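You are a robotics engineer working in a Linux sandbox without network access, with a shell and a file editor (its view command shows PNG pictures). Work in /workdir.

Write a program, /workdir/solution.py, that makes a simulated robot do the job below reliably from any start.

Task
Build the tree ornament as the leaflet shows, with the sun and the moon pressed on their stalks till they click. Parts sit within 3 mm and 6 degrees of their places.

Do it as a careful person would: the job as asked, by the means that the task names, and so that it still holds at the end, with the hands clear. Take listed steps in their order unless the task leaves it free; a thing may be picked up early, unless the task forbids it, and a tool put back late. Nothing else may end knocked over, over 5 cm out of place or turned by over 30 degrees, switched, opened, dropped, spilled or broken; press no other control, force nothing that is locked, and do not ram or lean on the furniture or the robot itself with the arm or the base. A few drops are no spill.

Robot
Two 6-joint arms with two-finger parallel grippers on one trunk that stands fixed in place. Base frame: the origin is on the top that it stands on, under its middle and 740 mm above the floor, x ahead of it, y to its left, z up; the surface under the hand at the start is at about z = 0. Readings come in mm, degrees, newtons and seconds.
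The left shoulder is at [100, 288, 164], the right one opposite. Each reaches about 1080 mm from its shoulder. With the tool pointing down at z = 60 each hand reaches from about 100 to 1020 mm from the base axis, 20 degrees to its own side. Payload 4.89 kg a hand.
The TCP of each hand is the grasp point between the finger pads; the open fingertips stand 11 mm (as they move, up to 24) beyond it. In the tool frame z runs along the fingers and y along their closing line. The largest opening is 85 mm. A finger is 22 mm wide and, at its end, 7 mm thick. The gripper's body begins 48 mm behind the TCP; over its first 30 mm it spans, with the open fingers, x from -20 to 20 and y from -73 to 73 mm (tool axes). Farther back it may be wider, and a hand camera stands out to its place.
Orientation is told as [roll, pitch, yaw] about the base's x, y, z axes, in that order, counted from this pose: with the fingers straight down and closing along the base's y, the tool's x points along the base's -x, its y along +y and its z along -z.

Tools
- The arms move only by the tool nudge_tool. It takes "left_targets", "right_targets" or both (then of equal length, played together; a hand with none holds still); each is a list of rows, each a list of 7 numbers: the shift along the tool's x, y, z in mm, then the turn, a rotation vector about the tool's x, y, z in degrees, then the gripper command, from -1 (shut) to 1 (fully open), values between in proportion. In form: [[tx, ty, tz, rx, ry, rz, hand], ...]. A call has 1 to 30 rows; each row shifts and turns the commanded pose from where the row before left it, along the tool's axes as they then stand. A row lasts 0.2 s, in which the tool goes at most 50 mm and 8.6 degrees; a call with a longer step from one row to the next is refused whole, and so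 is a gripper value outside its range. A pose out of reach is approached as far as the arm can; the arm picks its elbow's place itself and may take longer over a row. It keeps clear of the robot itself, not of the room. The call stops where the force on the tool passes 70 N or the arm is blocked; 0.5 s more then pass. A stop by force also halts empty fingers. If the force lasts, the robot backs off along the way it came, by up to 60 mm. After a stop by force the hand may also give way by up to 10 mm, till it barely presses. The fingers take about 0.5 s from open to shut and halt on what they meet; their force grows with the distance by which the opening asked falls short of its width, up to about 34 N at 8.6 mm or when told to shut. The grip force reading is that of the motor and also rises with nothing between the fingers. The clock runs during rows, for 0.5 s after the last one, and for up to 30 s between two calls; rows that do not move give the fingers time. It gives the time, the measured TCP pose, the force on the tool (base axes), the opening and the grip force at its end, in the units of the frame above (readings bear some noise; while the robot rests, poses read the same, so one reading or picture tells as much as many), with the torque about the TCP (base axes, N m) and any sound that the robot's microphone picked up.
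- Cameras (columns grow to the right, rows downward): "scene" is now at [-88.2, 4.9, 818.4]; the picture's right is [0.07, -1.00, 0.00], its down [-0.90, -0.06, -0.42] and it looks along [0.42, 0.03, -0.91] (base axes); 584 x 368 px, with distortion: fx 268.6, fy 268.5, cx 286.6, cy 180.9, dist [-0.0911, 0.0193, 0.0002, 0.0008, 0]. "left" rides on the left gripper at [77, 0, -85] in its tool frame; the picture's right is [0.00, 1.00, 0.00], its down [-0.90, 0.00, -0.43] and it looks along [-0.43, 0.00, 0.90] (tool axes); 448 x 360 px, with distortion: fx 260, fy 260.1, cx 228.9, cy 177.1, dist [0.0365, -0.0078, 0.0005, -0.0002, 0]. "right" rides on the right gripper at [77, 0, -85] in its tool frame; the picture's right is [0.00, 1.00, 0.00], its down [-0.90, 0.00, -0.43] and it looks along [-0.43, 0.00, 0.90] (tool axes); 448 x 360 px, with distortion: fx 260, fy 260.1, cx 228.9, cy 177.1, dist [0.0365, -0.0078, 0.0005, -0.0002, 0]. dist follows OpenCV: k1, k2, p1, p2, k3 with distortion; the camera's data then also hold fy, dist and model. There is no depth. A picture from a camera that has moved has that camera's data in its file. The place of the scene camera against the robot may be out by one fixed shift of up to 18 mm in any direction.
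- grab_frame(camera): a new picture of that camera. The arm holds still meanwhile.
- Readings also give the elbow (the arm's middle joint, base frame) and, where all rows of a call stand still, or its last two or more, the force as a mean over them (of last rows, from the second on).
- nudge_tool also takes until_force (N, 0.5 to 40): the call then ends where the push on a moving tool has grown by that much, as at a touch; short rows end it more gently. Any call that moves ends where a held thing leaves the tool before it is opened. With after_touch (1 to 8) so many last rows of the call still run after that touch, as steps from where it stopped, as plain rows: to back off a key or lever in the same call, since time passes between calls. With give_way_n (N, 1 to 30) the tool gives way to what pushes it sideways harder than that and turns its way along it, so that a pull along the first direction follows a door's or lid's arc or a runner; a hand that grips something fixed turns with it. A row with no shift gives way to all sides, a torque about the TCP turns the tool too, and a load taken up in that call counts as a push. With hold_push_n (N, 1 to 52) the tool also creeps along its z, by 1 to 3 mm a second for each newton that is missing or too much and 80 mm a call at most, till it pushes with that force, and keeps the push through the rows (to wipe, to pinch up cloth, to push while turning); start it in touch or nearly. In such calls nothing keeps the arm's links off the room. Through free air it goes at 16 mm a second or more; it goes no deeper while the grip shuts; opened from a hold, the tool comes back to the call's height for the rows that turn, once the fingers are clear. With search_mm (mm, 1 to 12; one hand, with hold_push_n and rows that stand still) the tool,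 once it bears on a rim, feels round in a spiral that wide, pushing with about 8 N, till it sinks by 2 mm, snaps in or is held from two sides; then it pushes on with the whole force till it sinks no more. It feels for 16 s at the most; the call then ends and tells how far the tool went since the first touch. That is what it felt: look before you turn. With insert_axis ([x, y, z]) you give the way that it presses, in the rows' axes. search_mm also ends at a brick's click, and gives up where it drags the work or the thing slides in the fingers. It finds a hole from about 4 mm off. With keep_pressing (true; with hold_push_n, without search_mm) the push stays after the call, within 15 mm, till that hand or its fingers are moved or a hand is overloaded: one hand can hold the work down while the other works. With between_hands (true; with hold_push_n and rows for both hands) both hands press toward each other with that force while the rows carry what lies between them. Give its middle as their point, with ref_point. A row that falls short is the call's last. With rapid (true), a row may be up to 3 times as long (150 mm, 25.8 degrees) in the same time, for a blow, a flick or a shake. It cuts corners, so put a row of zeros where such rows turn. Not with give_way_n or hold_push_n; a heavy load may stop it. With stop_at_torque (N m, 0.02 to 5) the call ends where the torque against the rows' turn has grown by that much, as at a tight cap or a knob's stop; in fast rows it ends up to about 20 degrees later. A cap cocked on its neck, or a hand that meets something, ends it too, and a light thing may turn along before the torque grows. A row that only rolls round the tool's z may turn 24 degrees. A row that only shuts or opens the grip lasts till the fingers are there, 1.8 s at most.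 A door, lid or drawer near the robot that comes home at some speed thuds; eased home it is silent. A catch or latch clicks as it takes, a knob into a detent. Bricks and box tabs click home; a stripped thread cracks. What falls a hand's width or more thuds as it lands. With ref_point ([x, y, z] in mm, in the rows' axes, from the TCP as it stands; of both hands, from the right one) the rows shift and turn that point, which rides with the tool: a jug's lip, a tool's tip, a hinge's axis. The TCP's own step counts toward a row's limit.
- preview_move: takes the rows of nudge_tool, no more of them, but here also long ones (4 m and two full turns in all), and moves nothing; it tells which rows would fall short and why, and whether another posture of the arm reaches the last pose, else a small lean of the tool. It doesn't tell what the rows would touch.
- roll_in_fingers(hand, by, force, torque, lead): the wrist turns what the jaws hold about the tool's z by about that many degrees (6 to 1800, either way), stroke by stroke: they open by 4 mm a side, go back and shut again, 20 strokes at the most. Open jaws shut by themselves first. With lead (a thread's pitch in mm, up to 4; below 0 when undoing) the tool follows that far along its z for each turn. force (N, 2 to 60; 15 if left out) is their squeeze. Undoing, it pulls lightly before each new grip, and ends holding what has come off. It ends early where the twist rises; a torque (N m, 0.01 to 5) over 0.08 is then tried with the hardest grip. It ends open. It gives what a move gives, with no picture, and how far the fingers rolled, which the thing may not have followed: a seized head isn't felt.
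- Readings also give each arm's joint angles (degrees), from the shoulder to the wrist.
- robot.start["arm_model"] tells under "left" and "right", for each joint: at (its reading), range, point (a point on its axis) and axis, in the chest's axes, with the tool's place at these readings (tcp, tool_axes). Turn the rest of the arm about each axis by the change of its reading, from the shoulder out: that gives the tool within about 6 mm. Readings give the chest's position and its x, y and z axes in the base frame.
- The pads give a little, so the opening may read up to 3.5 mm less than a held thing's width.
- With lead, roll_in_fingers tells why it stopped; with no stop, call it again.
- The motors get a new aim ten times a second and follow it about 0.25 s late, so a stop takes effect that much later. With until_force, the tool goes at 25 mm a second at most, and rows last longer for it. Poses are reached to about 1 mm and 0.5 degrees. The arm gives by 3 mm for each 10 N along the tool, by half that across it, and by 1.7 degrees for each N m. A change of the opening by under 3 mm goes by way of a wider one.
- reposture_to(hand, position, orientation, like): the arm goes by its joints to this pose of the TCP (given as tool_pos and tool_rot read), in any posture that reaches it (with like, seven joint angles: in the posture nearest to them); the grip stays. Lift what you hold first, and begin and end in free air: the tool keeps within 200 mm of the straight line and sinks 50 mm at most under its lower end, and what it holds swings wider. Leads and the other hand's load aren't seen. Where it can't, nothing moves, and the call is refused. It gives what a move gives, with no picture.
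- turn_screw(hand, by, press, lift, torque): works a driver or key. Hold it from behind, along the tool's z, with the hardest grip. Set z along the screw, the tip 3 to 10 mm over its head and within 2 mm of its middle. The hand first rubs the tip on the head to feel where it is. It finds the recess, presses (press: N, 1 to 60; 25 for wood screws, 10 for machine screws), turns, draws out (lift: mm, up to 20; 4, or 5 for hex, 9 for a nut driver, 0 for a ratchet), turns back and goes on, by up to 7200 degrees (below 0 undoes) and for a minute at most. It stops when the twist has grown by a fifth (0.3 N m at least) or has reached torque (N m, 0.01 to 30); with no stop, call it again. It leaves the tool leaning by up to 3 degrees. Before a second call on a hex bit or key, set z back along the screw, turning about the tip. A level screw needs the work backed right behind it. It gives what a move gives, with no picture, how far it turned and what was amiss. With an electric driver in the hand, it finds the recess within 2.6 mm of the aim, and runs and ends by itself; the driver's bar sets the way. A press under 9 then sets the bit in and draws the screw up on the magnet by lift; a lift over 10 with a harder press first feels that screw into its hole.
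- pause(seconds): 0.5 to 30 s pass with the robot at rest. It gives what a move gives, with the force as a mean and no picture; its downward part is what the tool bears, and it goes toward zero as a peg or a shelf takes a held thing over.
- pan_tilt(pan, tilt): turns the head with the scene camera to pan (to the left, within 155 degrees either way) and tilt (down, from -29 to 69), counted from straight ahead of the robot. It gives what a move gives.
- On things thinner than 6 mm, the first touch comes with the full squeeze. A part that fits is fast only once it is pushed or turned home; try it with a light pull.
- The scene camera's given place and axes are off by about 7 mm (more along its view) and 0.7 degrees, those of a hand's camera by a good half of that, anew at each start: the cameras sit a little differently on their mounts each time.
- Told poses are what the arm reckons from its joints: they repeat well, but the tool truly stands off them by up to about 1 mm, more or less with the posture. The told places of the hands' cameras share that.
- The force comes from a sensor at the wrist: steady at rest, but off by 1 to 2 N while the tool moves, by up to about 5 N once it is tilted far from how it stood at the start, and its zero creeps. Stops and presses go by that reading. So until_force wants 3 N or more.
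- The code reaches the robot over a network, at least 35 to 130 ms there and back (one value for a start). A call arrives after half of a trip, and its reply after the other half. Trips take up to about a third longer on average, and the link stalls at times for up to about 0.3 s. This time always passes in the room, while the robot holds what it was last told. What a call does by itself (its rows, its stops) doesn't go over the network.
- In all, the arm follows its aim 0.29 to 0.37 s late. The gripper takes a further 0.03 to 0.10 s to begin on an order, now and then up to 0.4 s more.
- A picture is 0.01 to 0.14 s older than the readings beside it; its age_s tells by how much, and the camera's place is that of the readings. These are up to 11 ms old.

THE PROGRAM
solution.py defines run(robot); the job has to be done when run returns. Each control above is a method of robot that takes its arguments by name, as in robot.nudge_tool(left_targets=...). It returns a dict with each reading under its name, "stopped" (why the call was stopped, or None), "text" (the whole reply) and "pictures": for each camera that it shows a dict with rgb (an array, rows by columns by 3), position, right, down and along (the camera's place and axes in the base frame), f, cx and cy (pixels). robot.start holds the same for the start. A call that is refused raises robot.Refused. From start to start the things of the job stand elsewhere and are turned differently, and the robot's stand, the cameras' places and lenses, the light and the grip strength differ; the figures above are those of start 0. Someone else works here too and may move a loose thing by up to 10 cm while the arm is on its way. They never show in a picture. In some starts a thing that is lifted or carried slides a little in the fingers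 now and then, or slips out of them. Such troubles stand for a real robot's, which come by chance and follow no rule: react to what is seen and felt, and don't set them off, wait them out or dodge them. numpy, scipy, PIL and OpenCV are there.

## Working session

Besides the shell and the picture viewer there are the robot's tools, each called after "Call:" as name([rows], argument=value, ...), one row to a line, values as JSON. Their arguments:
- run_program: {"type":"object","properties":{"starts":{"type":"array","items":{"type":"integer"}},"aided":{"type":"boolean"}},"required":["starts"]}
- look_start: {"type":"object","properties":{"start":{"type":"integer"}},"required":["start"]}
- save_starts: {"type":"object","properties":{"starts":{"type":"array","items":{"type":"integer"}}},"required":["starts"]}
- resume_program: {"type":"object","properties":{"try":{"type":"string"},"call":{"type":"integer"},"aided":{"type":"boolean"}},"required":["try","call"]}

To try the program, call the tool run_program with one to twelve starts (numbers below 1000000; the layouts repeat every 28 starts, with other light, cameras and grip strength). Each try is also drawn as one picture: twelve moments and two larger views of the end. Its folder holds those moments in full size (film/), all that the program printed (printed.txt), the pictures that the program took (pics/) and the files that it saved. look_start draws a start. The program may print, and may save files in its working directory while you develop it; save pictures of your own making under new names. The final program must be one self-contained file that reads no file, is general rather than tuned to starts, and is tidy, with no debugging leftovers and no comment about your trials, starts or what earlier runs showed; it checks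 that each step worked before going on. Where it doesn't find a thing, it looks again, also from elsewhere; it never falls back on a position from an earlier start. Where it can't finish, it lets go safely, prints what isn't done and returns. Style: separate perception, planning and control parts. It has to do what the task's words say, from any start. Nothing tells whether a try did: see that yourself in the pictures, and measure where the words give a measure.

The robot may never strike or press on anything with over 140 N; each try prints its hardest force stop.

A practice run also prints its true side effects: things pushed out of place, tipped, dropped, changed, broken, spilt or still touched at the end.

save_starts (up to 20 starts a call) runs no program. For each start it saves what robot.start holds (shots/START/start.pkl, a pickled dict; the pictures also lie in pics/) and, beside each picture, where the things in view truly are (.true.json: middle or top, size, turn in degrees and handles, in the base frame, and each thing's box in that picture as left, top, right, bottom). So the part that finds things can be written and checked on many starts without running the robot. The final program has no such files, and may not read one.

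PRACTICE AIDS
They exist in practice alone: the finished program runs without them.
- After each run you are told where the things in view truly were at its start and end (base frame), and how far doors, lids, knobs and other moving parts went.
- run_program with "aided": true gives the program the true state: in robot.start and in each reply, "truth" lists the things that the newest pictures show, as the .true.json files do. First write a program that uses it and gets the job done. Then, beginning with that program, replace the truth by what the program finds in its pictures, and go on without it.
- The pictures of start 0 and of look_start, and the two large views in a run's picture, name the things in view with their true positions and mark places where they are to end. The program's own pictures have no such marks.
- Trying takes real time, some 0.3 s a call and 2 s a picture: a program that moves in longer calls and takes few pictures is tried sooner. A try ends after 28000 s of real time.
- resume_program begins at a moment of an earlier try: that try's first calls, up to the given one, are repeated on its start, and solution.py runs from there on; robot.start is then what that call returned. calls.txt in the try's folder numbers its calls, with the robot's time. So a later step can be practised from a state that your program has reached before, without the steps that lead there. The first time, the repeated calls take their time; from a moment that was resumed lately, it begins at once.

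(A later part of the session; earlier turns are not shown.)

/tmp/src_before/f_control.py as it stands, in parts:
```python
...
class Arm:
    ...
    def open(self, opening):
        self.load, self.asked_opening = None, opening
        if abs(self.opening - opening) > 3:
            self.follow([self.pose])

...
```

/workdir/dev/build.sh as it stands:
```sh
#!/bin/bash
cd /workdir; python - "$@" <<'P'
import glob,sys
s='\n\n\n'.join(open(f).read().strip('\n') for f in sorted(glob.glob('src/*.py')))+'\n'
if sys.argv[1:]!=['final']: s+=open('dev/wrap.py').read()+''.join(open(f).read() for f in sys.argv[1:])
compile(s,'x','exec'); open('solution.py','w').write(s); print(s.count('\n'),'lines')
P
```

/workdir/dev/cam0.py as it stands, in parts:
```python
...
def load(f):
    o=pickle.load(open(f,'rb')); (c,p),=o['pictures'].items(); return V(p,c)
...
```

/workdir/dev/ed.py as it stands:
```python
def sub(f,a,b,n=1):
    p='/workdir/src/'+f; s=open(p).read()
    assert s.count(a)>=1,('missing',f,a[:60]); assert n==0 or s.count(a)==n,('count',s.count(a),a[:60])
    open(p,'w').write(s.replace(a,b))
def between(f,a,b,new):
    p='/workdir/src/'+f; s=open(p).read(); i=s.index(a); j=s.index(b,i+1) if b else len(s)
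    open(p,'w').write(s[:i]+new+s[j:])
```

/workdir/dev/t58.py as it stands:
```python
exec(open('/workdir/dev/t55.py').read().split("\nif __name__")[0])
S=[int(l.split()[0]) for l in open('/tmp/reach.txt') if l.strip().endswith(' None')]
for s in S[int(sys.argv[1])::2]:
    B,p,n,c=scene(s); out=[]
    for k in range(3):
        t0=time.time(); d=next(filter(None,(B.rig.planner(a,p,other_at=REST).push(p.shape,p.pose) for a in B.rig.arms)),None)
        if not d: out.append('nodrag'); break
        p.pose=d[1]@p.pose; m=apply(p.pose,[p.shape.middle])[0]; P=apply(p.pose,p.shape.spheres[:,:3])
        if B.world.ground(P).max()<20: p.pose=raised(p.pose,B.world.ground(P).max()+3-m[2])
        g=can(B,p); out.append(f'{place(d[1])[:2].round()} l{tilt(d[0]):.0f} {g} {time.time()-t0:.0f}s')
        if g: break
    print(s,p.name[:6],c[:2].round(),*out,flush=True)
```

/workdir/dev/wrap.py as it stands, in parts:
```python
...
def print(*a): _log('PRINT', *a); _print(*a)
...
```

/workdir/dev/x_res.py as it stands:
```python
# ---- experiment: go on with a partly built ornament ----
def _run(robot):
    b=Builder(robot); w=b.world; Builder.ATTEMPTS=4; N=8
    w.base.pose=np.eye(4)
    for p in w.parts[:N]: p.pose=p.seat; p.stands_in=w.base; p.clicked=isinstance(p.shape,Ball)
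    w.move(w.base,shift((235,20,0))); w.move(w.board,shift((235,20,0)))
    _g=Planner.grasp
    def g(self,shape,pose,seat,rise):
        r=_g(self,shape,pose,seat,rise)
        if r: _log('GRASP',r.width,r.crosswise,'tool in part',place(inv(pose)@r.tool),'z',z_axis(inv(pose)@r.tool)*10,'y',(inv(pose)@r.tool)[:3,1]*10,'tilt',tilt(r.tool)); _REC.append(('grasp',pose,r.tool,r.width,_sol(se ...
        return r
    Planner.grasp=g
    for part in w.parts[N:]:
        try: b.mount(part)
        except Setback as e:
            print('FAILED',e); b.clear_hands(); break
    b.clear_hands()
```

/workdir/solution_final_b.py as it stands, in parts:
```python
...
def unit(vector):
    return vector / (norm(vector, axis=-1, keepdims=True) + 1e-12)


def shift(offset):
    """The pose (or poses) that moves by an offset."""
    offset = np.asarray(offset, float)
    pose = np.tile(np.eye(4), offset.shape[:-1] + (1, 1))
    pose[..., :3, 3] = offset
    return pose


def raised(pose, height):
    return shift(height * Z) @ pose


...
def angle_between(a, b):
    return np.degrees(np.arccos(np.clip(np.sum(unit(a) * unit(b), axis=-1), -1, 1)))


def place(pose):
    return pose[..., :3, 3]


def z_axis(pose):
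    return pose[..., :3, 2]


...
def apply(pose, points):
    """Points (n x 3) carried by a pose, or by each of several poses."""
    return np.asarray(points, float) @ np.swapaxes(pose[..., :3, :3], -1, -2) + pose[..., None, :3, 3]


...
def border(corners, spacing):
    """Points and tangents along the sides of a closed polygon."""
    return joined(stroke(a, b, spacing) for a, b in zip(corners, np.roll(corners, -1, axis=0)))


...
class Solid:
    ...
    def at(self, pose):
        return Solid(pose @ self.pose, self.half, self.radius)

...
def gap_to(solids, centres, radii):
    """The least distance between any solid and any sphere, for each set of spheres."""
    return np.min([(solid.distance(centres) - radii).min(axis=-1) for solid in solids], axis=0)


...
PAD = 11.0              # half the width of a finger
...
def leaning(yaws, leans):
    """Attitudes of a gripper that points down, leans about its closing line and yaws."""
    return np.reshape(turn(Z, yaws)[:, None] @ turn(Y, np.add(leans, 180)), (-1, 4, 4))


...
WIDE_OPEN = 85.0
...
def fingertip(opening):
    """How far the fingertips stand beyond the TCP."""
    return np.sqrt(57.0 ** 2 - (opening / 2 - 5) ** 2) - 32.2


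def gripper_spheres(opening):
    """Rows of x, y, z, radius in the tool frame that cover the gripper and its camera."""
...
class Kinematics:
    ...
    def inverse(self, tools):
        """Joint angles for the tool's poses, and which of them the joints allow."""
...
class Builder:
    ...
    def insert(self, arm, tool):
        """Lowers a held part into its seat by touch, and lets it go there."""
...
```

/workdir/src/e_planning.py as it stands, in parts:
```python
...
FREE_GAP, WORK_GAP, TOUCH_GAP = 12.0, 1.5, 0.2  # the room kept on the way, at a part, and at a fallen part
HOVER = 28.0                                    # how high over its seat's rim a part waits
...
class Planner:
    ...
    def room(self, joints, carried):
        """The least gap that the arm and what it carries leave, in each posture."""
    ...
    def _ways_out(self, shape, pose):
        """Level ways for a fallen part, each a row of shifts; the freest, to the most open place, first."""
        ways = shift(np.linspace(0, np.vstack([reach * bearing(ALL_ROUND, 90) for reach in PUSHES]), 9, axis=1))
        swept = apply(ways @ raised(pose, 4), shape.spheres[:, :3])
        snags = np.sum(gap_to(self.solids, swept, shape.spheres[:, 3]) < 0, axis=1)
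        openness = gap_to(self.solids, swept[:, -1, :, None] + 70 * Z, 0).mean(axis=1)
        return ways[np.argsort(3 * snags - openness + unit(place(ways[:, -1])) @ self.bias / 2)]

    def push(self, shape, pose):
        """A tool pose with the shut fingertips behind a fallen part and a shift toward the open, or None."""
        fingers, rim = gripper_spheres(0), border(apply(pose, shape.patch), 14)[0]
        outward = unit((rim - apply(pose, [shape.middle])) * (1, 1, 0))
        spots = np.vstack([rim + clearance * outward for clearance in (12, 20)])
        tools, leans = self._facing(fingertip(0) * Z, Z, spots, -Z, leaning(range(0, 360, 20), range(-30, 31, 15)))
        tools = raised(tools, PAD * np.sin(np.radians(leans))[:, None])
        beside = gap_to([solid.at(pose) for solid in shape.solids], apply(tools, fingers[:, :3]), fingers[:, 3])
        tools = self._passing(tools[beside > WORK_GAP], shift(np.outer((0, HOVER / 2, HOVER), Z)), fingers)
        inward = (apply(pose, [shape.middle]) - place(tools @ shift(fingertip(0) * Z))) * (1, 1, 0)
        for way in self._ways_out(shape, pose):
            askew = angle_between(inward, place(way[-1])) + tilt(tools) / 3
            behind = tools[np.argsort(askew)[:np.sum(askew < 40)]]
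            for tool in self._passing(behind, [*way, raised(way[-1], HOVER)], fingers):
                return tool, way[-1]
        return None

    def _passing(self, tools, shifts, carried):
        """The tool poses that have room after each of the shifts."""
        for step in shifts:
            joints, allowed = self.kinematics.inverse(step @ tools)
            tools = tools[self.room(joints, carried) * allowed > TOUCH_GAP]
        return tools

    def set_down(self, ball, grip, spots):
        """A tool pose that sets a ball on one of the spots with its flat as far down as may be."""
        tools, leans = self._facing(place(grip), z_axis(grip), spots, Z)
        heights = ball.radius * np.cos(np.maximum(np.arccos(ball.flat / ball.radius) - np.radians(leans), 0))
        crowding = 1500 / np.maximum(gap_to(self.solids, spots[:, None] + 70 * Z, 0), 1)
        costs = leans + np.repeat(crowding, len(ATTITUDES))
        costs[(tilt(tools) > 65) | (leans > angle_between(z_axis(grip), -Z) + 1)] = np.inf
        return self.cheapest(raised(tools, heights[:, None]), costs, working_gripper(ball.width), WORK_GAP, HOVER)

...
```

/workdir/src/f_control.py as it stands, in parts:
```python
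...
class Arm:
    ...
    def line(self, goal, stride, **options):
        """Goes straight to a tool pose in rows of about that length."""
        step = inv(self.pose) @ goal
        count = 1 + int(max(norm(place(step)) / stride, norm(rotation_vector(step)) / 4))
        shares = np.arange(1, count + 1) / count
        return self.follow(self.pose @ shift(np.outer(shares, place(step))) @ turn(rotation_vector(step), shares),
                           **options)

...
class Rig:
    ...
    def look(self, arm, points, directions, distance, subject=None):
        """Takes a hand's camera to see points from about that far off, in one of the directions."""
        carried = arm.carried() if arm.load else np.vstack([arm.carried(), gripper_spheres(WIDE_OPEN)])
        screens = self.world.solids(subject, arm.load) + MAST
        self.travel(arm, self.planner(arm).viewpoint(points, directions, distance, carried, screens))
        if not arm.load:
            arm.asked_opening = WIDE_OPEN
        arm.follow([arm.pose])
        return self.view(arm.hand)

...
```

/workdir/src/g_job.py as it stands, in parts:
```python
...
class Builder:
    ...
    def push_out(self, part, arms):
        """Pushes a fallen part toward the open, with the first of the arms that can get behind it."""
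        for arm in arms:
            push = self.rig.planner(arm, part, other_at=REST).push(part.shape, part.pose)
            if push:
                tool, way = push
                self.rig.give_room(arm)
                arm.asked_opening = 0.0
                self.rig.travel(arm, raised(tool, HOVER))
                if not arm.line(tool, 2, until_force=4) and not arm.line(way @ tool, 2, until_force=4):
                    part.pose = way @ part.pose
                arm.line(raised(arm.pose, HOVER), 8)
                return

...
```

View /tmp/m130.png

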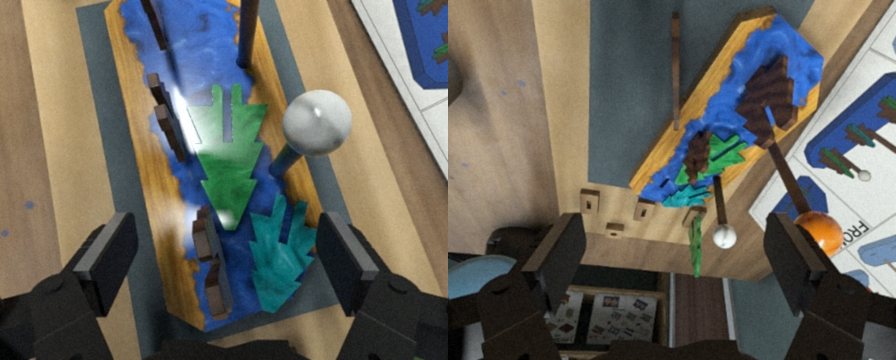

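```bash
cd /workdir && for s in 121 128 130 136 139 146; do echo "== $s"; grep -E "push_out.line|SEEN (teal|left resin)|FAILED|DROP|shut_on.*(teal|left resin)" runs/036_start$s/log.txt | awk '/DROP/{f=1} f' | grep -v "^$" | sed -e 's/pick.push_out.line/P/' -e 's/ERR.*//' -e 's/op 0.0 [0-9.]*//' | cut -d' ' -f3- | cut -c1-90 | awk '/ P /{n++; if(n%3==0) next} {print}' | uniq | head -48; done
```

```text
== 121
DROP teal resin half
SEEN teal resin half [244.4  36.   43.8] tilt 89.5 
l P [303.2   1.   70.4] F [1.  0.6 0.3]   
l P [284.1  20.7  71.3] F [ 0.4 -0.3  1.4]   stopped in row 16 TOUCH
SEEN teal resin half [241.2  39.7  43.9] tilt 89.4 
l P [300.    3.3  70.4] F [0.9 0.2 0.8]   
l P [283.5  21.7  71. ] F [0.8 0.2 0.8]   stopped in row 15 TOUCH
SEEN teal resin half [240.4  39.9  44.1] tilt 88.7 
l P [300.2   5.5  70.3] F [0.7 0.9 0.8]   
l P [284.3  22.   70.6] F [1.  0.7 0.6]   stopped in row 14 TOUCH
SEEN teal resin half [240.1  40.2  44. ] tilt 88.9 
l P [301.6   5.9  70.4] F [0.7 0.4 0.4]   
l P [282.   25.3  71.1] F [0.9 0.  0.2]   stopped in row 16 TOUCH
SEEN teal resin half [237.   41.2  43.2] tilt 89.4 
SEEN teal resin half [236.6  41.1  43.5] tilt 89.2 
SEEN teal resin half [236.6  41.2  43.4] tilt 89.1 
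SEEN teal resin half [236.6  40.9  43.9] tilt 89.0 
PRINT FAILED the teal resin half could not be seated
SEEN left resin half [ 239.1 -189.6   71.6] tilt 0.4 
DROP left resin half
SEEN left resin half [293.1 -57.3  43.3] tilt 89.7 
r P [240.7 -85.8  69.6] F [-0.4  0.   1.6]   
r P [254.7 -85.6  69.9] F [0.6 0.8 1.3]   stopped in row 9 TOUCH
SEEN left resin half [294.4 -57.1  43.2] tilt 89.7 
SEEN left resin half [325.6  -0.1 448. ] tilt 1.1 
SEEN left resin half [318.4  46.6 381.4] tilt 0.4 
SEEN left resin half [214.3 117.8  98.1] tilt 0.2 
== 128
DROP teal resin half
SEEN teal resin half [279.6 -44.7  42.5] tilt 89.8 
r P [314.  -84.9  70.2] F [0.8 0.5 0.7]   
r P [306.7 -61.8  69.9] F [0.9 1.2 0.5]   stopped in row 15 TOUCH
SEEN teal resin half [277.  -36.7  42.7] tilt 89.9 
r P [311.8 -72.8  70.2] F [0.4 0.8 0.9]   
r P [303.1 -58.2  69.9] F [1.1 0.9 0.5]   stopped in row 12 TOUCH
SEEN teal resin half [275.7 -34.1  42.6] tilt 90.0 
r P [324.  -65.5  69.8] F [0.9 0.9 0.8]   
r P [306.4 -49.1  70.1] F [0.4 1.1 0.5]   stopped in row 15 TOUCH
SEEN teal resin half [269.4 -32.3  42.6] tilt 89.9 
r P [305.1  -0.4  70.3] F [0.8 1.3 1.2]   
r P [294.  -19.9  70.7] F [0.7 1.3 0.6]   stopped in row 14 TOUCH
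SEEN teal resin half [266.5 -38.7  42.9] tilt 90.2 
r P [307.1 -70.3  69.8] F [0.2 1.5 0.7]   
r P [301.8 -50.4  69.2] F [0.5 1.1 0.4]   stopped in row 13 TOUCH
SEEN teal resin half [264.9 -34.1  42.8] tilt 90.0 
r P [305.5 -65.4  69.8] F [0.4 1.  1. ]   
r P [300.3 -44.2  69.6] F [0.4 1.  0.2]   stopped in row 14 TOUCH
SEEN teal resin half [263.3 -30.5  43.3] tilt 90.3 
PRINT FAILED the teal resin half could not be seated
SEEN left resin half [ 240.1 -240.6   71.8] tilt 0.2 
DROP left resin half
SEEN left resin half [ 292.2 -125.1   42.6] tilt 89.8 
SEEN left resin half [296.4   1.5 388.2] tilt 11.8 
SEEN left resin half [330.5  39.6 379.6] tilt 0.3 
SEEN left resin half [217.3  62.8  98.7] tilt 0.1 
== 130
DROP teal resin half
SEEN teal resin half [302.2 -93.4  43.9] tilt 89.6 
r P [ 271.4 -145.1   68.9] F [0.3 0.1 0. ]   
r P [ 280.7 -138.9   69.5] F [ 0.7 -0.1  0.8]   stopped in row 8 TOUCH
SEEN teal resin half [302.9 -92.5  43.5] tilt 90.2 
r P [ 269.  -135.3   70. ] F [ 0.1 -1.4  0. ]   
r P [ 281.9 -128.    70.3] F [ 0.2 -1.7 -0.4]   stopped in row 10 TOUCH
SEEN teal resin half [305.3 -90.1  43.8] tilt 90.4 
r P [295.3 -41.   67.8] F [0.4 0.1 0.3]   
r P [299.2 -53.7  69.4] F [-0.3  0.2 -0.3]   stopped in row 9 TOUCH
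SEEN teal resin half [306.6 -93.5  43.3] tilt 90.2 
r P [ 276.6 -145.1   67.9] F [ 0.1 -0.4 -0.2]   
r P [ 291.3 -136.9   67.9] F [ 0.4 -0.1  0. ]   stopped in row 11 TOUCH
SEEN teal resin half [310.3 -87.   43.5] tilt 90.7 
r P [ 274.1 -131.6   70.5] F [ 0.2 -2.2 -0.1]   
r P [ 289.5 -127.2   69.9] F [-0.1 -1.7 -0.2]   stopped in row 11 TOUCH
SEEN teal resin half [310.4 -87.1  43.4] tilt 90.3 
r P [ 274.9 -131.8   69.4] F [ 0.1 -1.6 -0.2]   
r P [ 332.8 -115.2   71.8] F [-0.2 -1.9 -0.7]   
r P [ 336.5 -114.1  100.2] F [ 0.1 -1.9 -0.5]   
SEEN teal resin half [310.5 -87.   43.4] tilt 89.8 
r P [ 275.5 -131.8   70.2] F [ 0.1 -1.9  0.1]   
r P [ 337.4 -114.8   71.4] F [-0.4 -1.8 -0.3]   
r P [ 337.1 -115.2  100.2] F [-0.3 -2.  -0.9]   
SEEN teal resin half [310.5 -87.5  42.9] tilt 89.9 
r P [ 289.7 -128.    69.4] F [ 0.1 -1.7 -0.4]   stopped in row 10 TOUCH
r P [ 289.5 -128.2   97. ] F [ 0.1 -1.9 -0.5]   
PRINT FAILED the teal resin half could not be seated
SEEN left resin half [ 290.3 -190.    71.8] tilt 0.3 
DROP left resin half
SEEN left resin half [294.2  -6.2  43.6] tilt 89.7 
l P [343.   11.7  70.4] F [-0.5  0.4 -0.6]   
l P [342.2  11.8  98.2] F [ 0.   0.2 -0.7]   
SEEN left resin half [294.1  -6.1  43.3] tilt 89.8 
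l P [343.3  11.7  69.5] F [-0.2  0.1 -0.2]   
l P [343.2  12.   97.8] F [-0.1  0.1 -0.6]   
SEEN left resin half [293.9  -6.2  43.7] tilt 89.5 
l P [342.5  11.2  70.2] F [-0.1  0.3 -0.6]   
l P [342.3  11.3  98.3] F [-0.1  0.  -0.2]   
SEEN left resin half [293.9  -6.7  43.2] tilt 89.2 
SEEN left resin half [347.3 -21.9  43.1] tilt 89.2 
SEEN left resin half [347.2 -21.9  43.2] tilt 89.0 
SEEN left resin half [347.6 -21.9  43.6] tilt 88.9 
SEEN left resin half [347.2 -21.7  43.7] tilt 90.0 
PRINT FAILED the left resin half could not be seated
PRINT FAILED the right resin half could not be seated
PRINT FAILED the moon could not be seated
== 136
DROP teal resin half
SEEN teal resin half [365.7 -20.7  43.2] tilt 90.2 
r P [416.9 -48.8  69.7] F [-0.6  0.2  0.7]   
r P [402.6 -35.6  70.5] F [-1.1  1.2  1.2]   stopped in row 12 TOUCH
SEEN teal resin half [363.9 -19.   42.4] tilt 90.2 
r P [408.3 -53.3  68.5] F [-1.2  0.8  0.8]   
r P [396.5 -40.3  68.7] F [-1.1  1.   0.2]   stopped in row 11 TOUCH
SEEN teal resin half [362.1 -15.9  43.3] tilt 90.1 
r P [407.9 -49.8  70.8] F [-1.   1.1  0.5]   
r P [392.6 -32.7  70.2] F [-1.3  0.9  0.3]   stopped in row 14 TOUCH
SEEN teal resin half [358.5 -10.   42.9] tilt 90.1 
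r P [417.8 -34.6  69.5] F [-1.1  0.9  0.5]   
r P [397.5 -21.1  70.7] F [-1.1  0.9  1. ]   stopped in row 16 TOUCH
SEEN teal resin half [354.1  -7.1  43. ] tilt 90.1 
l P [424.4 -25.3  70.4] F [ 0.9 -1.1  1.2]   
l P [401.5 -11.4  69.6] F [ 0.4 -1.   1.3]   stopped in row 17 TOUCH
SEEN teal resin half [353.4  -6.5  43.4] tilt 90.5 
l P [424.2 -23.6  70.4] F [ 0.  -1.6  0. ]   
l P [401.7 -10.8  69.5] F [ 0.  -1.3  1.8]   stopped in row 16 TOUCH
SEEN teal resin half [353.4  -6.2  43.1] tilt 90.6 
l P [413.8 -29.1  70. ] F [ 0.4 -1.6  0.7]   
l P [395.7 -24.4  69.3] F [ 0.4 -1.5  0. ]   stopped in row 12 TOUCH
SEEN teal resin half [353.1  -5.7  43.5] tilt 90.4 
l P [424.3 -17.6  70.2] F [ 0.2 -1.7  0.5]   
l P [394.6 -17.3  70.9] F [ 0.5 -1.5  3.5]   stopped in row 17 TOUCH
PRINT FAILED the teal resin half could not be seated
SEEN left resin half [ 339.7 -239.5   71.4] tilt 0.4 
DROP left resin half
SEEN left resin half [352.5 101.9  43.6] tilt 90.1 
SEEN left resin half [226.1 -31.5  18.3] tilt 89.8 
SEEN left resin half [330.3   1.1 444. ] tilt 4.8 
SEEN left resin half [317.5  46.4 379.5] tilt 0.3 
SEEN left resin half [317.   66.1  98. ] tilt 0.1 
== 139
DROP teal resin half
SEEN teal resin half [301.7  93.4  43.6] tilt 90.7 
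l P [296.   53.2  70.1] F [-0.8 -0.1 -0.3]   
l P [307.4  65.   70.8] F [-1.  -0.9 -0.3]   stopped in row 10 TOUCH
SEEN teal resin half [306.3  96.7  43.7] tilt 90.3 
l P [303.1  57.2  70.8] F [-0.9 -0.8 -0.6]   
l P [309.9  68.   71.3] F [-0.9 -0.5 -0.7]   stopped in row 9 TOUCH
SEEN teal resin half [308.5  98.4  43.6] tilt 90.8 
l P [293.6  63.8  71. ] F [-1.3 -0.7 -0.1]   
l P [296.7  66.   71.3] F [-1.3 -0.3 -0.6]   stopped in row 4 TOUCH
SEEN teal resin half [310.3 100.4  43.9] tilt 90.9 
SEEN teal resin half [175.8 -27.7  18.3] tilt 89.4 
SEEN teal resin half [330.6  -2.9 430.4] tilt 0.8 
SEEN teal resin half [356.4  23.7 378.8] tilt 0.5 
SEEN teal resin half [259.7 -29.5  81.2] tilt 0.5 
SEEN left resin half [ 291.  -240.    71.7] tilt 0.1 
DROP left resin half
SEEN left resin half [298.2  95.7  43.9] tilt 89.9 
SEEN left resin half [175.8 -29.   18. ] tilt 89.8 
SEEN left resin half [341.8   4.6 447.3] tilt 11.4 
SEEN left resin half [326.3  54.  379.4] tilt 0.1 
SEEN left resin half [267.4  65.3  98.6] tilt 0.8 
== 146
DROP teal resin half
SEEN teal resin half [307.6  78.4  45. ] tilt 90.5 
l P [350.   43.1  72.7] F [ 0.7 -0.6 -1.1]   
l P [334.2 100.   72.3] F [ 0.5 -0.8 -1. ]   
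l P [332.6 106.4 100.4] F [ 0.7 -0.3 -1.6]   
SEEN teal resin half [308.8  78.8  44.2] tilt 90.9 
l P [342.6  48.5  71.7] F [ 0.8 -0.4 -1. ]   
l P [335.8  77.3  99.7] F [ 0.6 -0.5 -1.6]   
SEEN teal resin half [307.   79.6  44.9] tilt 90.2 
l P [341.1  48.8  72.8] F [ 1.  -0.2 -0.8]   
l P [325.1 110.4  73.4] F [ 0.6 -1.2 -1.8]   
l P [325.2 110.4 101.4] F [ 0.7 -0.7 -1.8]   
SEEN teal resin half [307.   79.7  44.9] tilt 90.0 
l P [333.7  99.7  72.3] F [ 0.3 -0.6 -0.5]   
l P [332.7 103.7  72. ] F [ 1.  -0.5 -0.9]   
SEEN teal resin half [306.4  80.4  44.7] tilt 90.4 
l P [340.1  50.   70.9] F [ 0.7 -1.  -1.2]   
l P [325.9 105.5  72.1] F [ 1.  -1.4 -1.5]   
l P [324.1 111.9  99.9] F [ 1.2 -0.5 -1.7]   
SEEN teal resin half [306.6  81.1  44.5] tilt 89.6 
l P [345.8  49.7  71. ] F [ 1.2 -0.6 -1.1]   
l P [328.6 112.3  71.7] F [ 0.8 -1.4 -1.8]   
l P [328.5 112.5  99.7] F [ 0.9 -0.9 -1.3]   
SEEN teal resin half [300.8  99.3  44.7] tilt 90.5 
SEEN teal resin half [172.4 -30.8  18.3] tilt 89.8 
SEEN teal resin half [330.7  -4.  432.2] tilt 0.5 
SEEN teal resin half [321.8  11.4 379.1] tilt 0.5 
SEEN teal resin half [258.2 -30.7  81.7] tilt 0.6 
SEEN left resin half [ 290.2 -240.6   71.8] tilt 0.5 
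DROP left resin half
SEEN left resin half [ 338.2 -106.7   43.1] tilt 89.8 
r P [ 298.4 -155.3   69.6] F [0.1 0.4 0.1]   stopped in row 7 TOUCH
r P [ 297.9 -155.2   97.9] F [0.3 0.2 0. ]   
SEEN left resin half [ 339.8 -106.1   43. ] tilt 89.7 
r P [ 301.  -130.6   69.5] F [-0.1  0.4  1.2]   stopped in row 5 TOUCH
r P [ 300.3 -130.3   97.5] F [-0.3  0.5  0.5]   
SEEN left resin half [ 341.7 -105.    43.7] tilt 89.8 
r P [ 315.6 -127.    70.3] F [-0.5  0.2  1.2]   stopped in row 14 TOUCH
r P [ 315.4 -127.    98. ] F [0.1 0.9 0.5]   
SEEN left resin half [360.4 -98.3  37.4] tilt 107.7 
SEEN left resin half [343.2   6.4 446.3] tilt 12.2 
SEEN left resin half [305.   53.3 379.3] tilt 0.3 
SEEN left resin half [265.9  63.6  98.8] tilt 0.2 
```

```bash
cd /workdir && cat dev/t55.py; wc -l /tmp/reach.txt; grep -c ' None$' /tmp/reach.txt; grep ' None$' /tmp/reach.txt; nproc; grep -n "PAD" src/*.py; sed -n 1,176p src/a_geometry.py
```

```text
# how often is a flat-lying fallen half out of every hand's reach?
src=open('/workdir/dev/mock.py').read().split("if __name__")[0]; exec(src)
def scene(seed):
    global R
    rng=np.random.default_rng(seed); n=int(rng.integers(28)); k=int(rng.integers(4,10)); R=Mock(n); B=Builder(R); w=B.world
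    w.leaflet.pose=R.w.leaflet.pose; w.base.pose=R.w.base.pose; w.move(w.board,R.w.board.pose)
    for p in w.parts[:k]: p.pose=w.base.pose@p.seat; p.stands_in=w.base; p.clicked=True
    for a in B.rig.arms: a.joints=REST; a.pose=R.T[a.hand]=a.kinematics.forward(REST)[0][0]
    p=w.parts[k]; p.stands_in=None; a,b=place(w.holder(p)),place(w.seat(p))
    while True:
        c=a+(b-a)*rng.uniform()+rng.normal(size=3)*35; c[2]=w.ground(c); p.pose=shift(c)@turn(Z,rng.uniform(0,360))@p.shape.lying@shift(-p.shape.middle); P=apply(p.pose,p.shape.spheres[:,:3])
        if gap_to(w.solids(p)+MAST,P,0)>2.5 and np.mean(w.ground(P)>c[2]-2)>.6 and gap_to(w.solids(p),c[None]+3*Z,0)>2.5 and min(norm((P-kk.shoulder)[:,:2],axis=1).min() for kk in KIN.values())>76: break
    for q,r in zip(w.parts,R.w.parts): r.pose=q.pose.copy()
    return B,p,n,c-place(w.board.pose)
def can(B,p):
    near=B.rig.nearest_arm(place(p.pose)); far=B.rig.other(near)
    for kinds,(arm,posture) in product(GRASP_GRADES,((near,REST),(far,REST),(far,ALOFT))):
        if B.rig.planner(arm,p,other_at=posture).grasp(p.shape,p.pose,B.world.seat(p),kinds): return kinds
if __name__=='__main__':
    for s in range(int(sys.argv[1]),160,2):
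        B,p,n,c=scene(s); print(s,n,p.name,c.round(),can(B,p),flush=True)
160 /tmp/reach.txt
24
4 20 right resin half [  24. -110.   40.] None
6 12 teal resin half [ -2. -29.  40.] None
46 14 right resin half [ 44. -90.  40.] None
56 10 left resin half [ -3. -55.  40.] None
76 15 left resin half [ 17. 108.  40.] None
80 25 left resin half [-15.  80.  40.] None
110 16 right resin half [   8. -128.   40.] None
128 19 teal resin half [-35. -54.  40.] None
132 23 short wooden half [ 16. -12.  40.] None
148 2 teal resin half [ 27. -75.  40.] None
5 18 left resin half [-22.  51.  40.] None
7 26 teal resin half [ -43. -226.   14.] None
15 26 left resin half [11. 28. 40.] None
17 20 right resin half [  3. -33.  40.] None
21 8 left resin half [32. 44. 40.] None
37 4 left resin half [ -6. -90.  40.] None
45 25 teal resin half [-51. -69.  40.] None
77 1 left resin half [ 9. 65. 40.] None
105 7 teal resin half [ -6. -61.  40.] None
107 2 teal resin half [19.  5. 40.] None
115 17 left resin half [-32. -15.  40.] None
135 13 teal resin half [-33.  36.  40.] None
141 10 left resin half [26. 19. 40.] None
159 24 left resin half [ 33. -51.  40.] None
2
src/b_kit.py:16:PAD = 11.0              # half the width of a finger
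src/b_kit.py:141:            depths = np.arange(0, 7, 0.5) - PAD * np.tan(np.radians(abs(slant)))        # a pad's corner dips
src/b_kit.py:156:            tips = tips[cover(apply(pose, rim[np.abs(side * rim[:, 1] - half_width) < 0.1]), PAD - 4, -2)]
src/b_kit.py:158:        return tips[~cover(np.vstack([wider, wider - 10 * Z]), PAD + 2.5, 2)]
src/e_planning.py:169:        tools = raised(tools, PAD * np.sin(np.radians(leans))[:, None])
"""Builds the tree ornament in the leaflet's order: stalks, sun and moon, wooden halves, resin halves.

Sections: geometry, the kit, the robot's body, perception, planning, control, the job.
Lengths are in mm, angles in degrees, forces in N. A pose is a 4 x 4 matrix, in the robot's base
frame unless said otherwise.
"""
from contextlib import suppress
from dataclasses import dataclass
from itertools import chain, islice, product

import cv2
import numpy as np
from numpy.linalg import inv, norm
from scipy.ndimage import map_coordinates
from scipy.optimize import least_squares
from scipy.sparse.csgraph import dijkstra
from scipy.spatial import KDTree
from scipy.spatial.transform import Rotation


class Setback(Exception):
    """A step did not work; it may work after a new look."""


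# ======================================================================================
# Geometry
# ======================================================================================

X, Y, Z = np.eye(3)
ALL_ROUND = np.arange(0, 360, 15)
CHANCE = np.random.default_rng(0)


def unit(vector):
    return vector / (norm(vector, axis=-1, keepdims=True) + 1e-12)


def shift(offset):
    """The pose (or poses) that moves by an offset."""
    offset = np.asarray(offset, float)
    pose = np.tile(np.eye(4), offset.shape[:-1] + (1, 1))
    pose[..., :3, 3] = offset
    return pose


def raised(pose, height):
    return shift(height * Z) @ pose


def turn(axis, angle=1.0):
    """The pose (or poses) that turns by the rotation vector axis * angle."""
    vector = np.asarray(angle, float)[..., None] * axis
    pose = shift(np.zeros(vector.shape))
    pose[..., :3, :3] = Rotation.from_rotvec(vector, degrees=True).as_matrix()
    return pose


def turn_onto(source, target):
    """The shortest turn that takes one direction to another."""
    axis = np.cross(source, target)
    return turn(unit(axis) if norm(axis) > 1e-9 else X, angle_between(source, target))


def angle_between(a, b):
    return np.degrees(np.arccos(np.clip(np.sum(unit(a) * unit(b), axis=-1), -1, 1)))


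def place(pose):
    return pose[..., :3, 3]


def z_axis(pose):
    return pose[..., :3, 2]


def bearing(azimuth, slant):
    """The direction that leans from straight up by a slant, toward an azimuth."""
    return z_axis(turn(Z, azimuth) @ turn(Y, slant))


def attitude(pose):
    """A pose without its shift."""
    return shift(-place(pose)) @ pose


def rotation_vector(pose):
    return Rotation.from_matrix(pose[..., :3, :3]).as_rotvec(degrees=True)


def apply(pose, points):
    """Points (n x 3) carried by a pose, or by each of several poses."""
    return np.asarray(points, float) @ np.swapaxes(pose[..., :3, :3], -1, -2) + pose[..., None, :3, 3]


def ring(radius, count):
    """Points and tangents round a circle in the x-y plane."""
    angle = np.arange(count) * 2 * np.pi / count
    spokes = np.c_[np.cos(angle), np.sin(angle), np.zeros(count)]
    return radius * spokes, np.cross(Z, spokes)


def stroke(a, b, spacing):
    """Points and tangents along a straight line."""
    count = max(1, round(norm(b - a) / spacing))
    return np.linspace(a, b, count + 2)[1:-1], np.tile(unit(b - a), (count, 1))


def joined(curves):
    return tuple(np.vstack(arrays) for arrays in zip(*curves))


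def border(corners, spacing):
    """Points and tangents along the sides of a closed polygon."""
    return joined(stroke(a, b, spacing) for a, b in zip(corners, np.roll(corners, -1, axis=0)))


def rectangle(middle, half_x, half_y):
    return np.array([(-1, -1, 0), (1, -1, 0), (1, 1, 0), (-1, 1, 0)]) * (half_x, half_y, 0) + middle


@dataclass
class Solid:
    """A box, swollen on all sides by a radius: a block, a capsule or a sphere."""
    pose: np.ndarray
    half: np.ndarray
    radius: float = 0.0

    def at(self, pose):
        return Solid(pose @ self.pose, self.half, self.radius)

    def local(self, points):
        return (points - place(self.pose)) @ self.pose[:3, :3]

    def distance(self, points):
        beyond = np.maximum(np.abs(self.local(points)) - self.half, 0)
        return np.sqrt(np.einsum("...i,...i", beyond, beyond)) - self.radius

    def hides(self, eye, points):
        """Whether the box round this solid cuts the line from the eye to each point."""
        start = self.local(eye)
        span = self.local(points) - start + 1e-9
        size = self.half + self.radius
        near, far = (-size - start) / span, (size - start) / span
        enters, leaves = np.minimum(near, far).max(axis=-1), np.maximum(near, far).min(axis=-1)
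        return (enters > 0) & (enters < np.minimum(leaves, 0.995))


def block(low, high, radius=0.0):
    low, high = np.array(low, float), np.array(high, float)
    return Solid(shift((low + high) / 2), (high - low) / 2, radius)


def capsule(a, b, radius):
    a, b = np.array(a, float), np.array(b, float)
    return Solid(shift((a + b) / 2) @ turn_onto(Z, b - a), Z * norm(b - a) / 2, radius)


def hidden(solids, eye, points):
    covered = np.zeros(np.broadcast_shapes(np.shape(eye), np.shape(points))[:-1], bool)
    for solid in solids:
        covered |= solid.hides(eye, points)
    return covered


def gap_to(solids, centres, radii):
    """The least distance between any solid and any sphere, for each set of spheres."""
    return np.min([(solid.distance(centres) - radii).min(axis=-1) for solid in solids], axis=0)


def gap_to_capsules(spheres, a, b, radius):
    """The least distance between each set of spheres (x, y, z, radius) and its own capsule."""
    offsets, span = spheres[..., :3] - a[:, None], (b - a)[:, None]
    share = np.clip(np.sum(offsets * span, axis=-1) / np.sum(span * span, axis=-1), 0, 1)
    return np.min(norm(offsets - share[..., None] * span, axis=-1) - spheres[..., 3], axis=1) - radius
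```

```bash
cd /workdir && export OMP_NUM_THREADS=1 && grep -n -A4 "^def leaning" src/*.py && cp -r src src_v29 && python - <<'P'
import sys; sys.path.insert(0,'/workdir/dev')
from ed import *
between('src/e_planning.py','    def push(self, shape, pose):','    def _passing(','''    def push(self, shape, pose):
        """A tool pose with the shut fingertips behind a fallen part and a shift toward the open, or None.
        The fingers stand upright or trail, since their ends would jam on the part."""
        fingers, middle = gripper_spheres(0), apply(pose, [shape.middle])
        rim = border(apply(pose, shape.patch), 10)[0]
        spots = np.vstack([rim + clearance * unit(rim - middle) for clearance in (8, 16)])
        spots[:, 2] = middle[0, 2]
        attitudes = leaning(range(0, 360, 20), range(-45, 46, 15))
        edges = fingertip(0) * Z - PAD * np.outer(np.sign(attitudes[:, 2, 0].round(3)), X)      # the lowest ones
        tools = np.reshape(shift(spots)[:, None] @ attitudes @ shift(-edges), (-1, 4, 4))
        inward = np.repeat(middle - spots, len(attitudes), axis=0)
        free = gap_to([solid.at(pose) for solid in shape.solids], apply(tools, fingers[:, :3]), fingers[:, 3]) > 1
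        free[free] = self._passes(tools[free], shift(np.outer((0, HOVER / 2, HOVER), Z)), fingers)
        for way in self._ways_out(shape, pose):
            askew = angle_between(inward, place(way[-1]))
            usable = free & (askew < 30) & (angle_between(z_axis(tools), place(way[-1])) > 85)
            for tool in tools[usable][np.argsort(askew[usable])]:
                if self._passes(tool[None], [*way, raised(way[-1], HOVER)], fingers):
                    return tool, way[-1]
        return None

''')
between('src/e_planning.py','    def _passing(','    def set_down(','''    def _passes(self, tools, shifts, carried):
        """Whether each tool pose has room after each of the shifts."""
        joints, allowed = self.kinematics.inverse(np.array(shifts)[:, None] @ tools)
        return np.all(np.reshape(self.room(joints, carried) * allowed > TOUCH_GAP, (len(shifts), -1)), axis=0)

''')
sub('src/f_control.py','''        carried = arm.carried() if arm.load else np.vstack([arm.carried(), gripper_spheres(WIDE_OPEN)])
''','''        openings = np.linspace(0, WIDE_OPEN, 3)     # empty fingers must be free to open and shut there
        carried = arm.carried() if arm.load else np.vstack([gripper_spheres(opening) for opening in openings])
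''')
P
dev/build.sh; (timeout 550 python dev/t58.py 0 > /tmp/p0.txt 2>&1 & timeout 550 python dev/t58.py 1 > /tmp/p1.txt 2>&1; wait); cat /tmp/p0.txt /tmp/p1.txt; cp solution_final_b.py solution.py
```

```text
src/b_kit.py:98:def leaning(yaws, leans):
src/b_kit.py-99-    """Attitudes of a gripper that points down, leans about its closing line and yaws."""
src/b_kit.py-100-    return np.reshape(turn(Z, yaws)[:, None] @ turn(Y, np.add(leans, 180)), (-1, 4, 4))
src/b_kit.py-101-
src/b_kit.py-102-
1826 lines
4 right  [  24. -110.] [-17. -62.] l30 (8, None) 5s
46 right  [ 44. -90.] [ -0. -64.] l15 (1, 8) 2s
76 left r [ 17. 108.] [ 55. -32.] l15 (1, 8) 2s
110 right  [   8. -128.] [ 17. -62.] l0 (1, 8) 2s
132 short  [ 16. -12.] [-32.  55.] l15 (1, 8) 2s
5 left r [-22.  51.] [ 45. -45.] l15 None 8s [-16.  28.] l30 None 12s [ 16. -28.] l15 None 8s
15 left r [11. 28.] [ 23. -23.] l30 None 9s [-23.  23.] l15 None 9s [ 23. -23.] l30 None 9s
21 left r [32. 44.] [ 23. -23.] l15 (8, None) 5s
45 teal r [-51. -69.] [-45. -45.] l15 (1, 8) 2s
105 teal r [ -6. -61.] [-31.   8.] l30 (1, 8) 2s
115 left r [-32. -15.] [-32.  55.] l15 (1, 8) 2s
141 left r [26. 19.] [-28.  16.] l15 None 10s [ 28. -16.] l30 None 8s [-28.  16.] l15 None 10s
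6 teal r [ -2. -29.] [-8. 31.] l0 (1, 8) 3s
56 left r [ -3. -55.] [ 28. -16.] l15 None 12s [-28.  16.] l15 None 11s [ 28. -16.] l15 None 11s
80 left r [-15.  80.] [ 8. 31.] l30 (8, None) 6s
128 teal r [-35. -54.] [-32.  55.] l15 (1, 8) 2s
148 teal r [ 27. -75.] [-28.  16.] l15 None 10s [-31.   8.] l30 (1, 8) 2s
7 teal r [ -43. -226.] [-28. -16.] l15 (1, 8) 1s
17 right  [  3. -33.] [ 0. 32.] l15 None 8s [-23. -23.] l30 None 9s [ 0. 32.] l15 None 8s
37 left r [ -6. -90.] [-31.   8.] l30 (1, 8) 3s
77 left r [ 9. 65.] [ -0. -32.] l15 None 13s [-16. -28.] l30 None 11s [ 0. 32.] l30 None 12s
107 teal r [19.  5.] [-16.  28.] l30 None 9s nodrag
135 teal r [-33.  36.] [28. 16.] l15 None 10s [16. 28.] l30 (8, None) 6s
159 left r [ 33. -51.] [45. 45.] l15 (1, 8) 2sTraceback (most recent call last):
  File "<stdin>", line 3, in <module>
  File "/workdir/dev/ed.py", line 6, in between
    p='/workdir/src/'+f; s=open(p).read(); i=s.index(a); j=s.index(b,i+1) if b else len(s)
                           ~~~~^^^
FileNotFoundError: [Errno 2] No such file or directory: '/workdir/src/src/e_planning.py'
```

```bash
cd /workdir && export OMP_NUM_THREADS=1 && python - <<'P'
import sys; sys.path.insert(0,'/workdir/dev')
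from ed import *
between('e_planning.py','    def push(self, shape, pose):','    def _passing(','''    def push(self, shape, pose):
        """A tool pose with the shut fingertips behind a fallen part and a shift toward the open, or None.
        The fingers stand upright or trail, so that their sides push and not their ends."""
        fingers, middle = gripper_spheres(0), apply(pose, [shape.middle])
        rim = border(apply(pose, shape.patch), 10)[0]
        spots = np.vstack([rim + clearance * unit(rim - middle) for clearance in (10, 19)])
        spots[:, 2] = middle[0, 2]
        attitudes = leaning(range(0, 360, 20), range(-45, 46, 15))
        low_edges = fingertip(0) * Z - PAD * np.outer(np.sign(attitudes[:, 2, 0].round(3)), X)
        tools = np.reshape(shift(spots)[:, None] @ attitudes @ shift(-low_edges), (-1, 4, 4))
        inward = np.repeat(middle - spots, len(attitudes), axis=0)
        beside = gap_to([solid.at(pose) for solid in shape.solids], apply(tools, fingers[:, :3]), fingers[:, 3])
        free = self._passing(tools, beside > WORK_GAP, shift(np.outer((0, HOVER / 2, HOVER), Z)), fingers)
        for way in self._ways_out(shape, pose):
            askew, lead = (angle_between(vectors, place(way[-1])) for vectors in (inward, z_axis(tools)))
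            usable = self._passing(tools, free & (askew < 35) & (lead > 80), [*way, raised(way[-1], HOVER)], fingers)
            if usable.any():
                return tools[usable][np.argmin(askew[usable])], way[-1]
        return None

''')
between('e_planning.py','    def _passing(','    def set_down(','''    def _passing(self, tools, among, shifts, carried):
        """Which among the tool poses have room after each of the shifts."""
        for step in shifts:
            if among.any():
                joints, allowed = self.kinematics.inverse(step @ tools[among])
                among[among] = self.room(joints, carried) * allowed > TOUCH_GAP
        return among

''')
sub('f_control.py','''        carried = arm.carried() if arm.load else np.vstack([arm.carried(), gripper_spheres(WIDE_OPEN)])
''','''        openings = np.linspace(0, WIDE_OPEN, 3)     # empty fingers must be free to open and to shut there
        carried = arm.carried() if arm.load else np.vstack([gripper_spheres(opening) for opening in openings])
''')
P
head -5 dev/lib.py; (timeout 550 python dev/t58.py 0 > /tmp/p0.txt 2>&1 & timeout 550 python dev/t58.py 1 > /tmp/p1.txt 2>&1; wait); cat /tmp/p0.txt /tmp/p1.txt
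```

```text
import glob,pickle,json,time,os,sys
for _f in sorted(glob.glob('/workdir/src/*.py')): exec(compile(open(_f).read(),_f,'exec'))
np.set_printoptions(precision=2,suppress=True,linewidth=200)
def truth(s):
    T={}
4 right  [  24. -110.] [-17. -62.] l30 (8, None) 5s
46 right  [ 44. -90.] [ -0. -64.] l30 (1, 8) 3s
76 left r [ 17. 108.] [-17.  62.] l45 (8, None) 5s
110 right  [   8. -128.] [ 32. -55.] l45 (8, None) 5s
132 short  [ 16. -12.] [-64.   0.] l45 (1, 8) 2s
5 left r [-22.  51.] [ 23. -23.] l0 None 10s [-16.  28.] l45 None 10s [ 16. -28.] l30 None 10s
15 left r [11. 28.] [-16.  28.] l45 (8, None) 8s
21 left r [32. 44.] [ 45. -45.] l45 (1, 8) 2s
45 teal r [-51. -69.] [-32. -55.] l0 (1, 8) 3s
105 teal r [ -6. -61.] nodrag
115 left r [-32. -15.] [16. 28.] l15 None 10s [-8. 31.] l45 None 11s [32. 55.] l30 None 11s
141 left r [26. 19.] [ 0. 32.] l45 None 9s [ 0. 64.] l45 None 9s [ 0. 64.] l45 (1, 8) 3s
6 teal r [ -2. -29.] [-8. 31.] l0 (1, 8) 2s
56 left r [ -3. -55.] [ 16. -28.] l15 (8, None) 8s
80 left r [-15.  80.] [  8. -31.] l45 None 11s [ -0. -32.] l30 None 10s [ -0. -32.] l30 (8, None) 5s
128 teal r [-35. -54.] [ 0. 64.] l30 (1, 8) 3s
148 teal r [ 27. -75.] [-28.  16.] l15 None 10s [ 0. 32.] l0 None 11s [ 0. 32.] l0 None 10s
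7 teal r [ -43. -226.] [-31.   8.] l45 (1, 8) 2s
17 right  [  3. -33.] nodrag
37 left r [ -6. -90.] [-31.   8.] l0 (1, 8) 3s
77 left r [ 9. 65.] [ -0. -32.] l45 None 12s [ 0. 32.] l45 None 10s [ -0. -32.] l45 None 12s
107 teal r [19.  5.] [-8. 31.] l45 None 8s [ 16. -28.] l45 None 10s [-16.  28.] l45 None 8s
135 teal r [-33.  36.] [28. 16.] l30 None 10s [16. 28.] l45 (8, None) 6s
159 left r [ 33. -51.] [45. 45.] l45 (1, 8) 3s
```

```bash
cd /workdir && export OMP_NUM_THREADS=1 && python - <<'P'
import sys; sys.path.insert(0,'/workdir/dev')
from ed import *
sub('g_job.py','''                if not arm.line(tool, 2, until_force=4) and not arm.line(way @ tool, 2, until_force=4):
                    part.pose = way @ part.pose
''','''                if arm.line(raised(tool, -5), 1.5, until_force=4):
                    tool = raised(arm.pose, 2)      # just clear of what the part lies on
                arm.line(tool, 2)
                if not arm.line(way @ tool, 2.5, until_force=5):
                    part.pose = way @ part.pose
''')
P
dev/build.sh dev/x_res.py; grep -n -E "PRINT|SEEN teal" runs/031_start138/log.txt 2>/dev/null | head; cat runs/031_start138/printed.txt | head -5; wc -l runs/031_start138/calls.txt; grep -n -i -E "left the|slip|thud" runs/031_start138/calls.txt | head; sed -n 1,5p runs/031_start138/calls.txt
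```

```text
1851 lines
Trying again: the long stalk did not go into its seat.
Trying again: the teal resin half slipped out of the fingers.
Trying again: no hand can get at the teal resin half.
Trying again: no hand can get at the teal resin half.
Trying again: no hand can get at the teal resin half.
327 runs/031_start138/calls.txt
1 1.2 s pan_tilt
2 3.5 s nudge_tool
3 5.2 s nudge_tool
4 5.3 s grab_frame
5 11.9 s nudge_tool
```

```bash
cd /workdir && sed -n 205,262p runs/031_start138/calls.txt | tr '\n' ';'; echo; ls runs/031_start138; python - <<'P'
import json,glob
f=glob.glob('/workdir/shots/26/pics/*scene*.true.json')+glob.glob('/workdir/shots/26/*scene*.true.json')
print(f)
d=json.load(open(f[0]))
for t in (d if isinstance(d,list) else d.get('things',[])):
    if 'base' in t['name'] or 'board' in t['name']: print(t)
P
```

```text
205 395.9 s nudge_tool;206 395.9 s grab_frame;207 402.0 s nudge_tool;208 402.8 s nudge_tool;209 402.9 s grab_frame;210 406.7 s nudge_tool;211 407.6 s nudge_tool;212 407.7 s grab_frame;213 411.9 s nudge_tool;214 412.7 s nudge_tool;215 412.8 s grab_frame;216 415.5 s nudge_tool;217 418.0 s nudge_tool;218 419.3 s nudge_tool;219 420.5 s nudge_tool;220 422.4 s nudge_tool;221 425.0 s nudge_tool;222 425.9 s nudge_tool;223 426.0 s grab_frame;224 427.6 s nudge_tool;225 429.7 s nudge_tool;226 434.5 s nudge_tool;227 435.6 s nudge_tool;228 437.4 s nudge_tool;229 440.1 s nudge_tool;230 441.4 s nudge_tool;231 441.4 s grab_frame;232 446.7 s nudge_tool;233 447.6 s nudge_tool;234 447.7 s grab_frame;235 450.9 s nudge_tool;236 456.5 s nudge_tool;237 457.4 s nudge_tool;238 457.5 s grab_frame;239 463.1 s nudge_tool;240 464.0 s nudge_tool;241 464.0 s grab_frame;242 467.8 s nudge_tool;243 470.3 s nudge_tool;244 471.8 s nudge_tool;245 473.0 s nudge_tool;246 474.9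 s nudge_tool;247 478.4 s nudge_tool;248 479.3 s nudge_tool;249 482.3 s nudge_tool;250 483.6 s nudge_tool;251 483.7 s grab_frame;252 486.6 s nudge_tool;253 487.4 s nudge_tool;254 487.5 s grab_frame;255 490.0 s nudge_tool;256 490.9 s nudge_tool;257 491.0 s grab_frame;258 497.5 s nudge_tool;259 498.4 s nudge_tool;260 498.4 s grab_frame;261 516.5 s nudge_tool;262 517.4 s nudge_tool;
calls.txt
film
film.png
pics
printed.txt
solution.py
['/workdir/shots/26/pics/000_scene.true.json']
{'name': 'blue ornament base', 'centre': [237.0, 20.0, 28.0], 'size': [290.0, 128.0, 24.0], 'yaw': -90.0, 'tilt': 0, 'foot_top_z': [16.0, 40.0], 'box': [228, 142, 341, 191]}
```

```bash
cd /workdir && sed -i 's/Builder.ATTEMPTS=4; N=8/Builder.ATTEMPTS=10; N=7/' dev/x_res.py && dev/build.sh dev/x_res.py
```

```text
1851 lines
```

Call:
resume_program(try="031_start138", call=260, aided=true)

```text
start 138: the program ran to its end; ended at 1177 s after 301 calls; force stops 0; side effects: none; picture: runs/037_start138/film.png
truly, at the start (base frame, mm): tall wooden tree half middle [335.0, 230.0, 66.0], turned -90.0 degrees; green resin tree half middle [335.0, -190.0, 72.0], turned -90.0 degrees; short wooden tree half middle [145.0, 230.0, 53.0], turned -90.0 degrees; teal resin tree half middle [145.0, -190.0, 54.0], turned -90.0 degrees; tall wooden tree half middle [240.0, 230.0, 66.0], turned -90.0 degrees; green resin tree half middle [240.0, -190.0, 72.0], turned -90.0 degrees; long walnut stalk middle [195.0, -275.0, 86.0], turned -90.0 degrees; short walnut stalk middle [195.0, 315.0, 66.0], turned -90.0 degrees; orange sun ball middle [93.0, -141.0, 31.0], turned 65.0 degrees; white moon ball middle [62.0, 197.0, 13.0], turned -91.0 degrees; red t-shirt middle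 [518.0, 427.0, 31.0], its own corners (two of the hem, then the upper outer ends) [[595.0, 434.0, 1.0], [523.0, 424.0, 1.0], [467.0, 528.0, 1.0], [572.0, 352.0, 1.0]], the middle of its top edge [433.0, 451.0, 5.0], 20% lying open; ornament leaflet middle [502.0, 18.0, 133.0], turned -88.0 degrees; blue ornament base middle [237.0, 20.0, 28.0], turned -90.0 degrees
truly, at the end (base frame, mm): tall wooden tree half middle [217.0, 115.0, 77.0], turned -90.0 degrees; green resin tree half middle [218.0, -75.0, 98.0], turned 0.0 degrees; short wooden tree half middle [208.0, 20.0, 64.0], turned -90.0 degrees; teal resin tree half middle [208.0, 20.0, 80.0], turned 0.0 degrees; tall wooden tree half middle [218.0, -75.0, 77.0], turned -90.0 degrees; green resin tree half middle [217.0, 115.0, 98.0], turned 0.0 degrees; long walnut stalk middle [277.0, 68.0, 97.0], turned 87.0 degrees; short walnut stalk middle [277.0, -28.0, 77.0], turned -149.0 degrees; orange sun ball middle [277.0, 68.0, 178.0], turned 64.0 degrees; white moon ball middle [277.0, -28.0, 133.0], turned -91.0 degrees; red t-shirt middle [518.0, 427.0, 31.0], its own corners (two of the hem, then the upper outer ends) [[595.0, 434.0, 1.0], [523.0, 424.0, 1.0], [467.0, 528.0, 1.0], [572.0, 352.0, 1.0]], the middle of its top edge [433.0, 451.0, 5.0], 20% lying open
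Trying again: the ornament base is not where it was expected.
Trying again: the ornament base is not where it was expected.
Trying again: no hand can get at the teal resin half.
Trying again: no hand can get at the teal resin half.
Trying again: no hand can get at the teal resin half.
```

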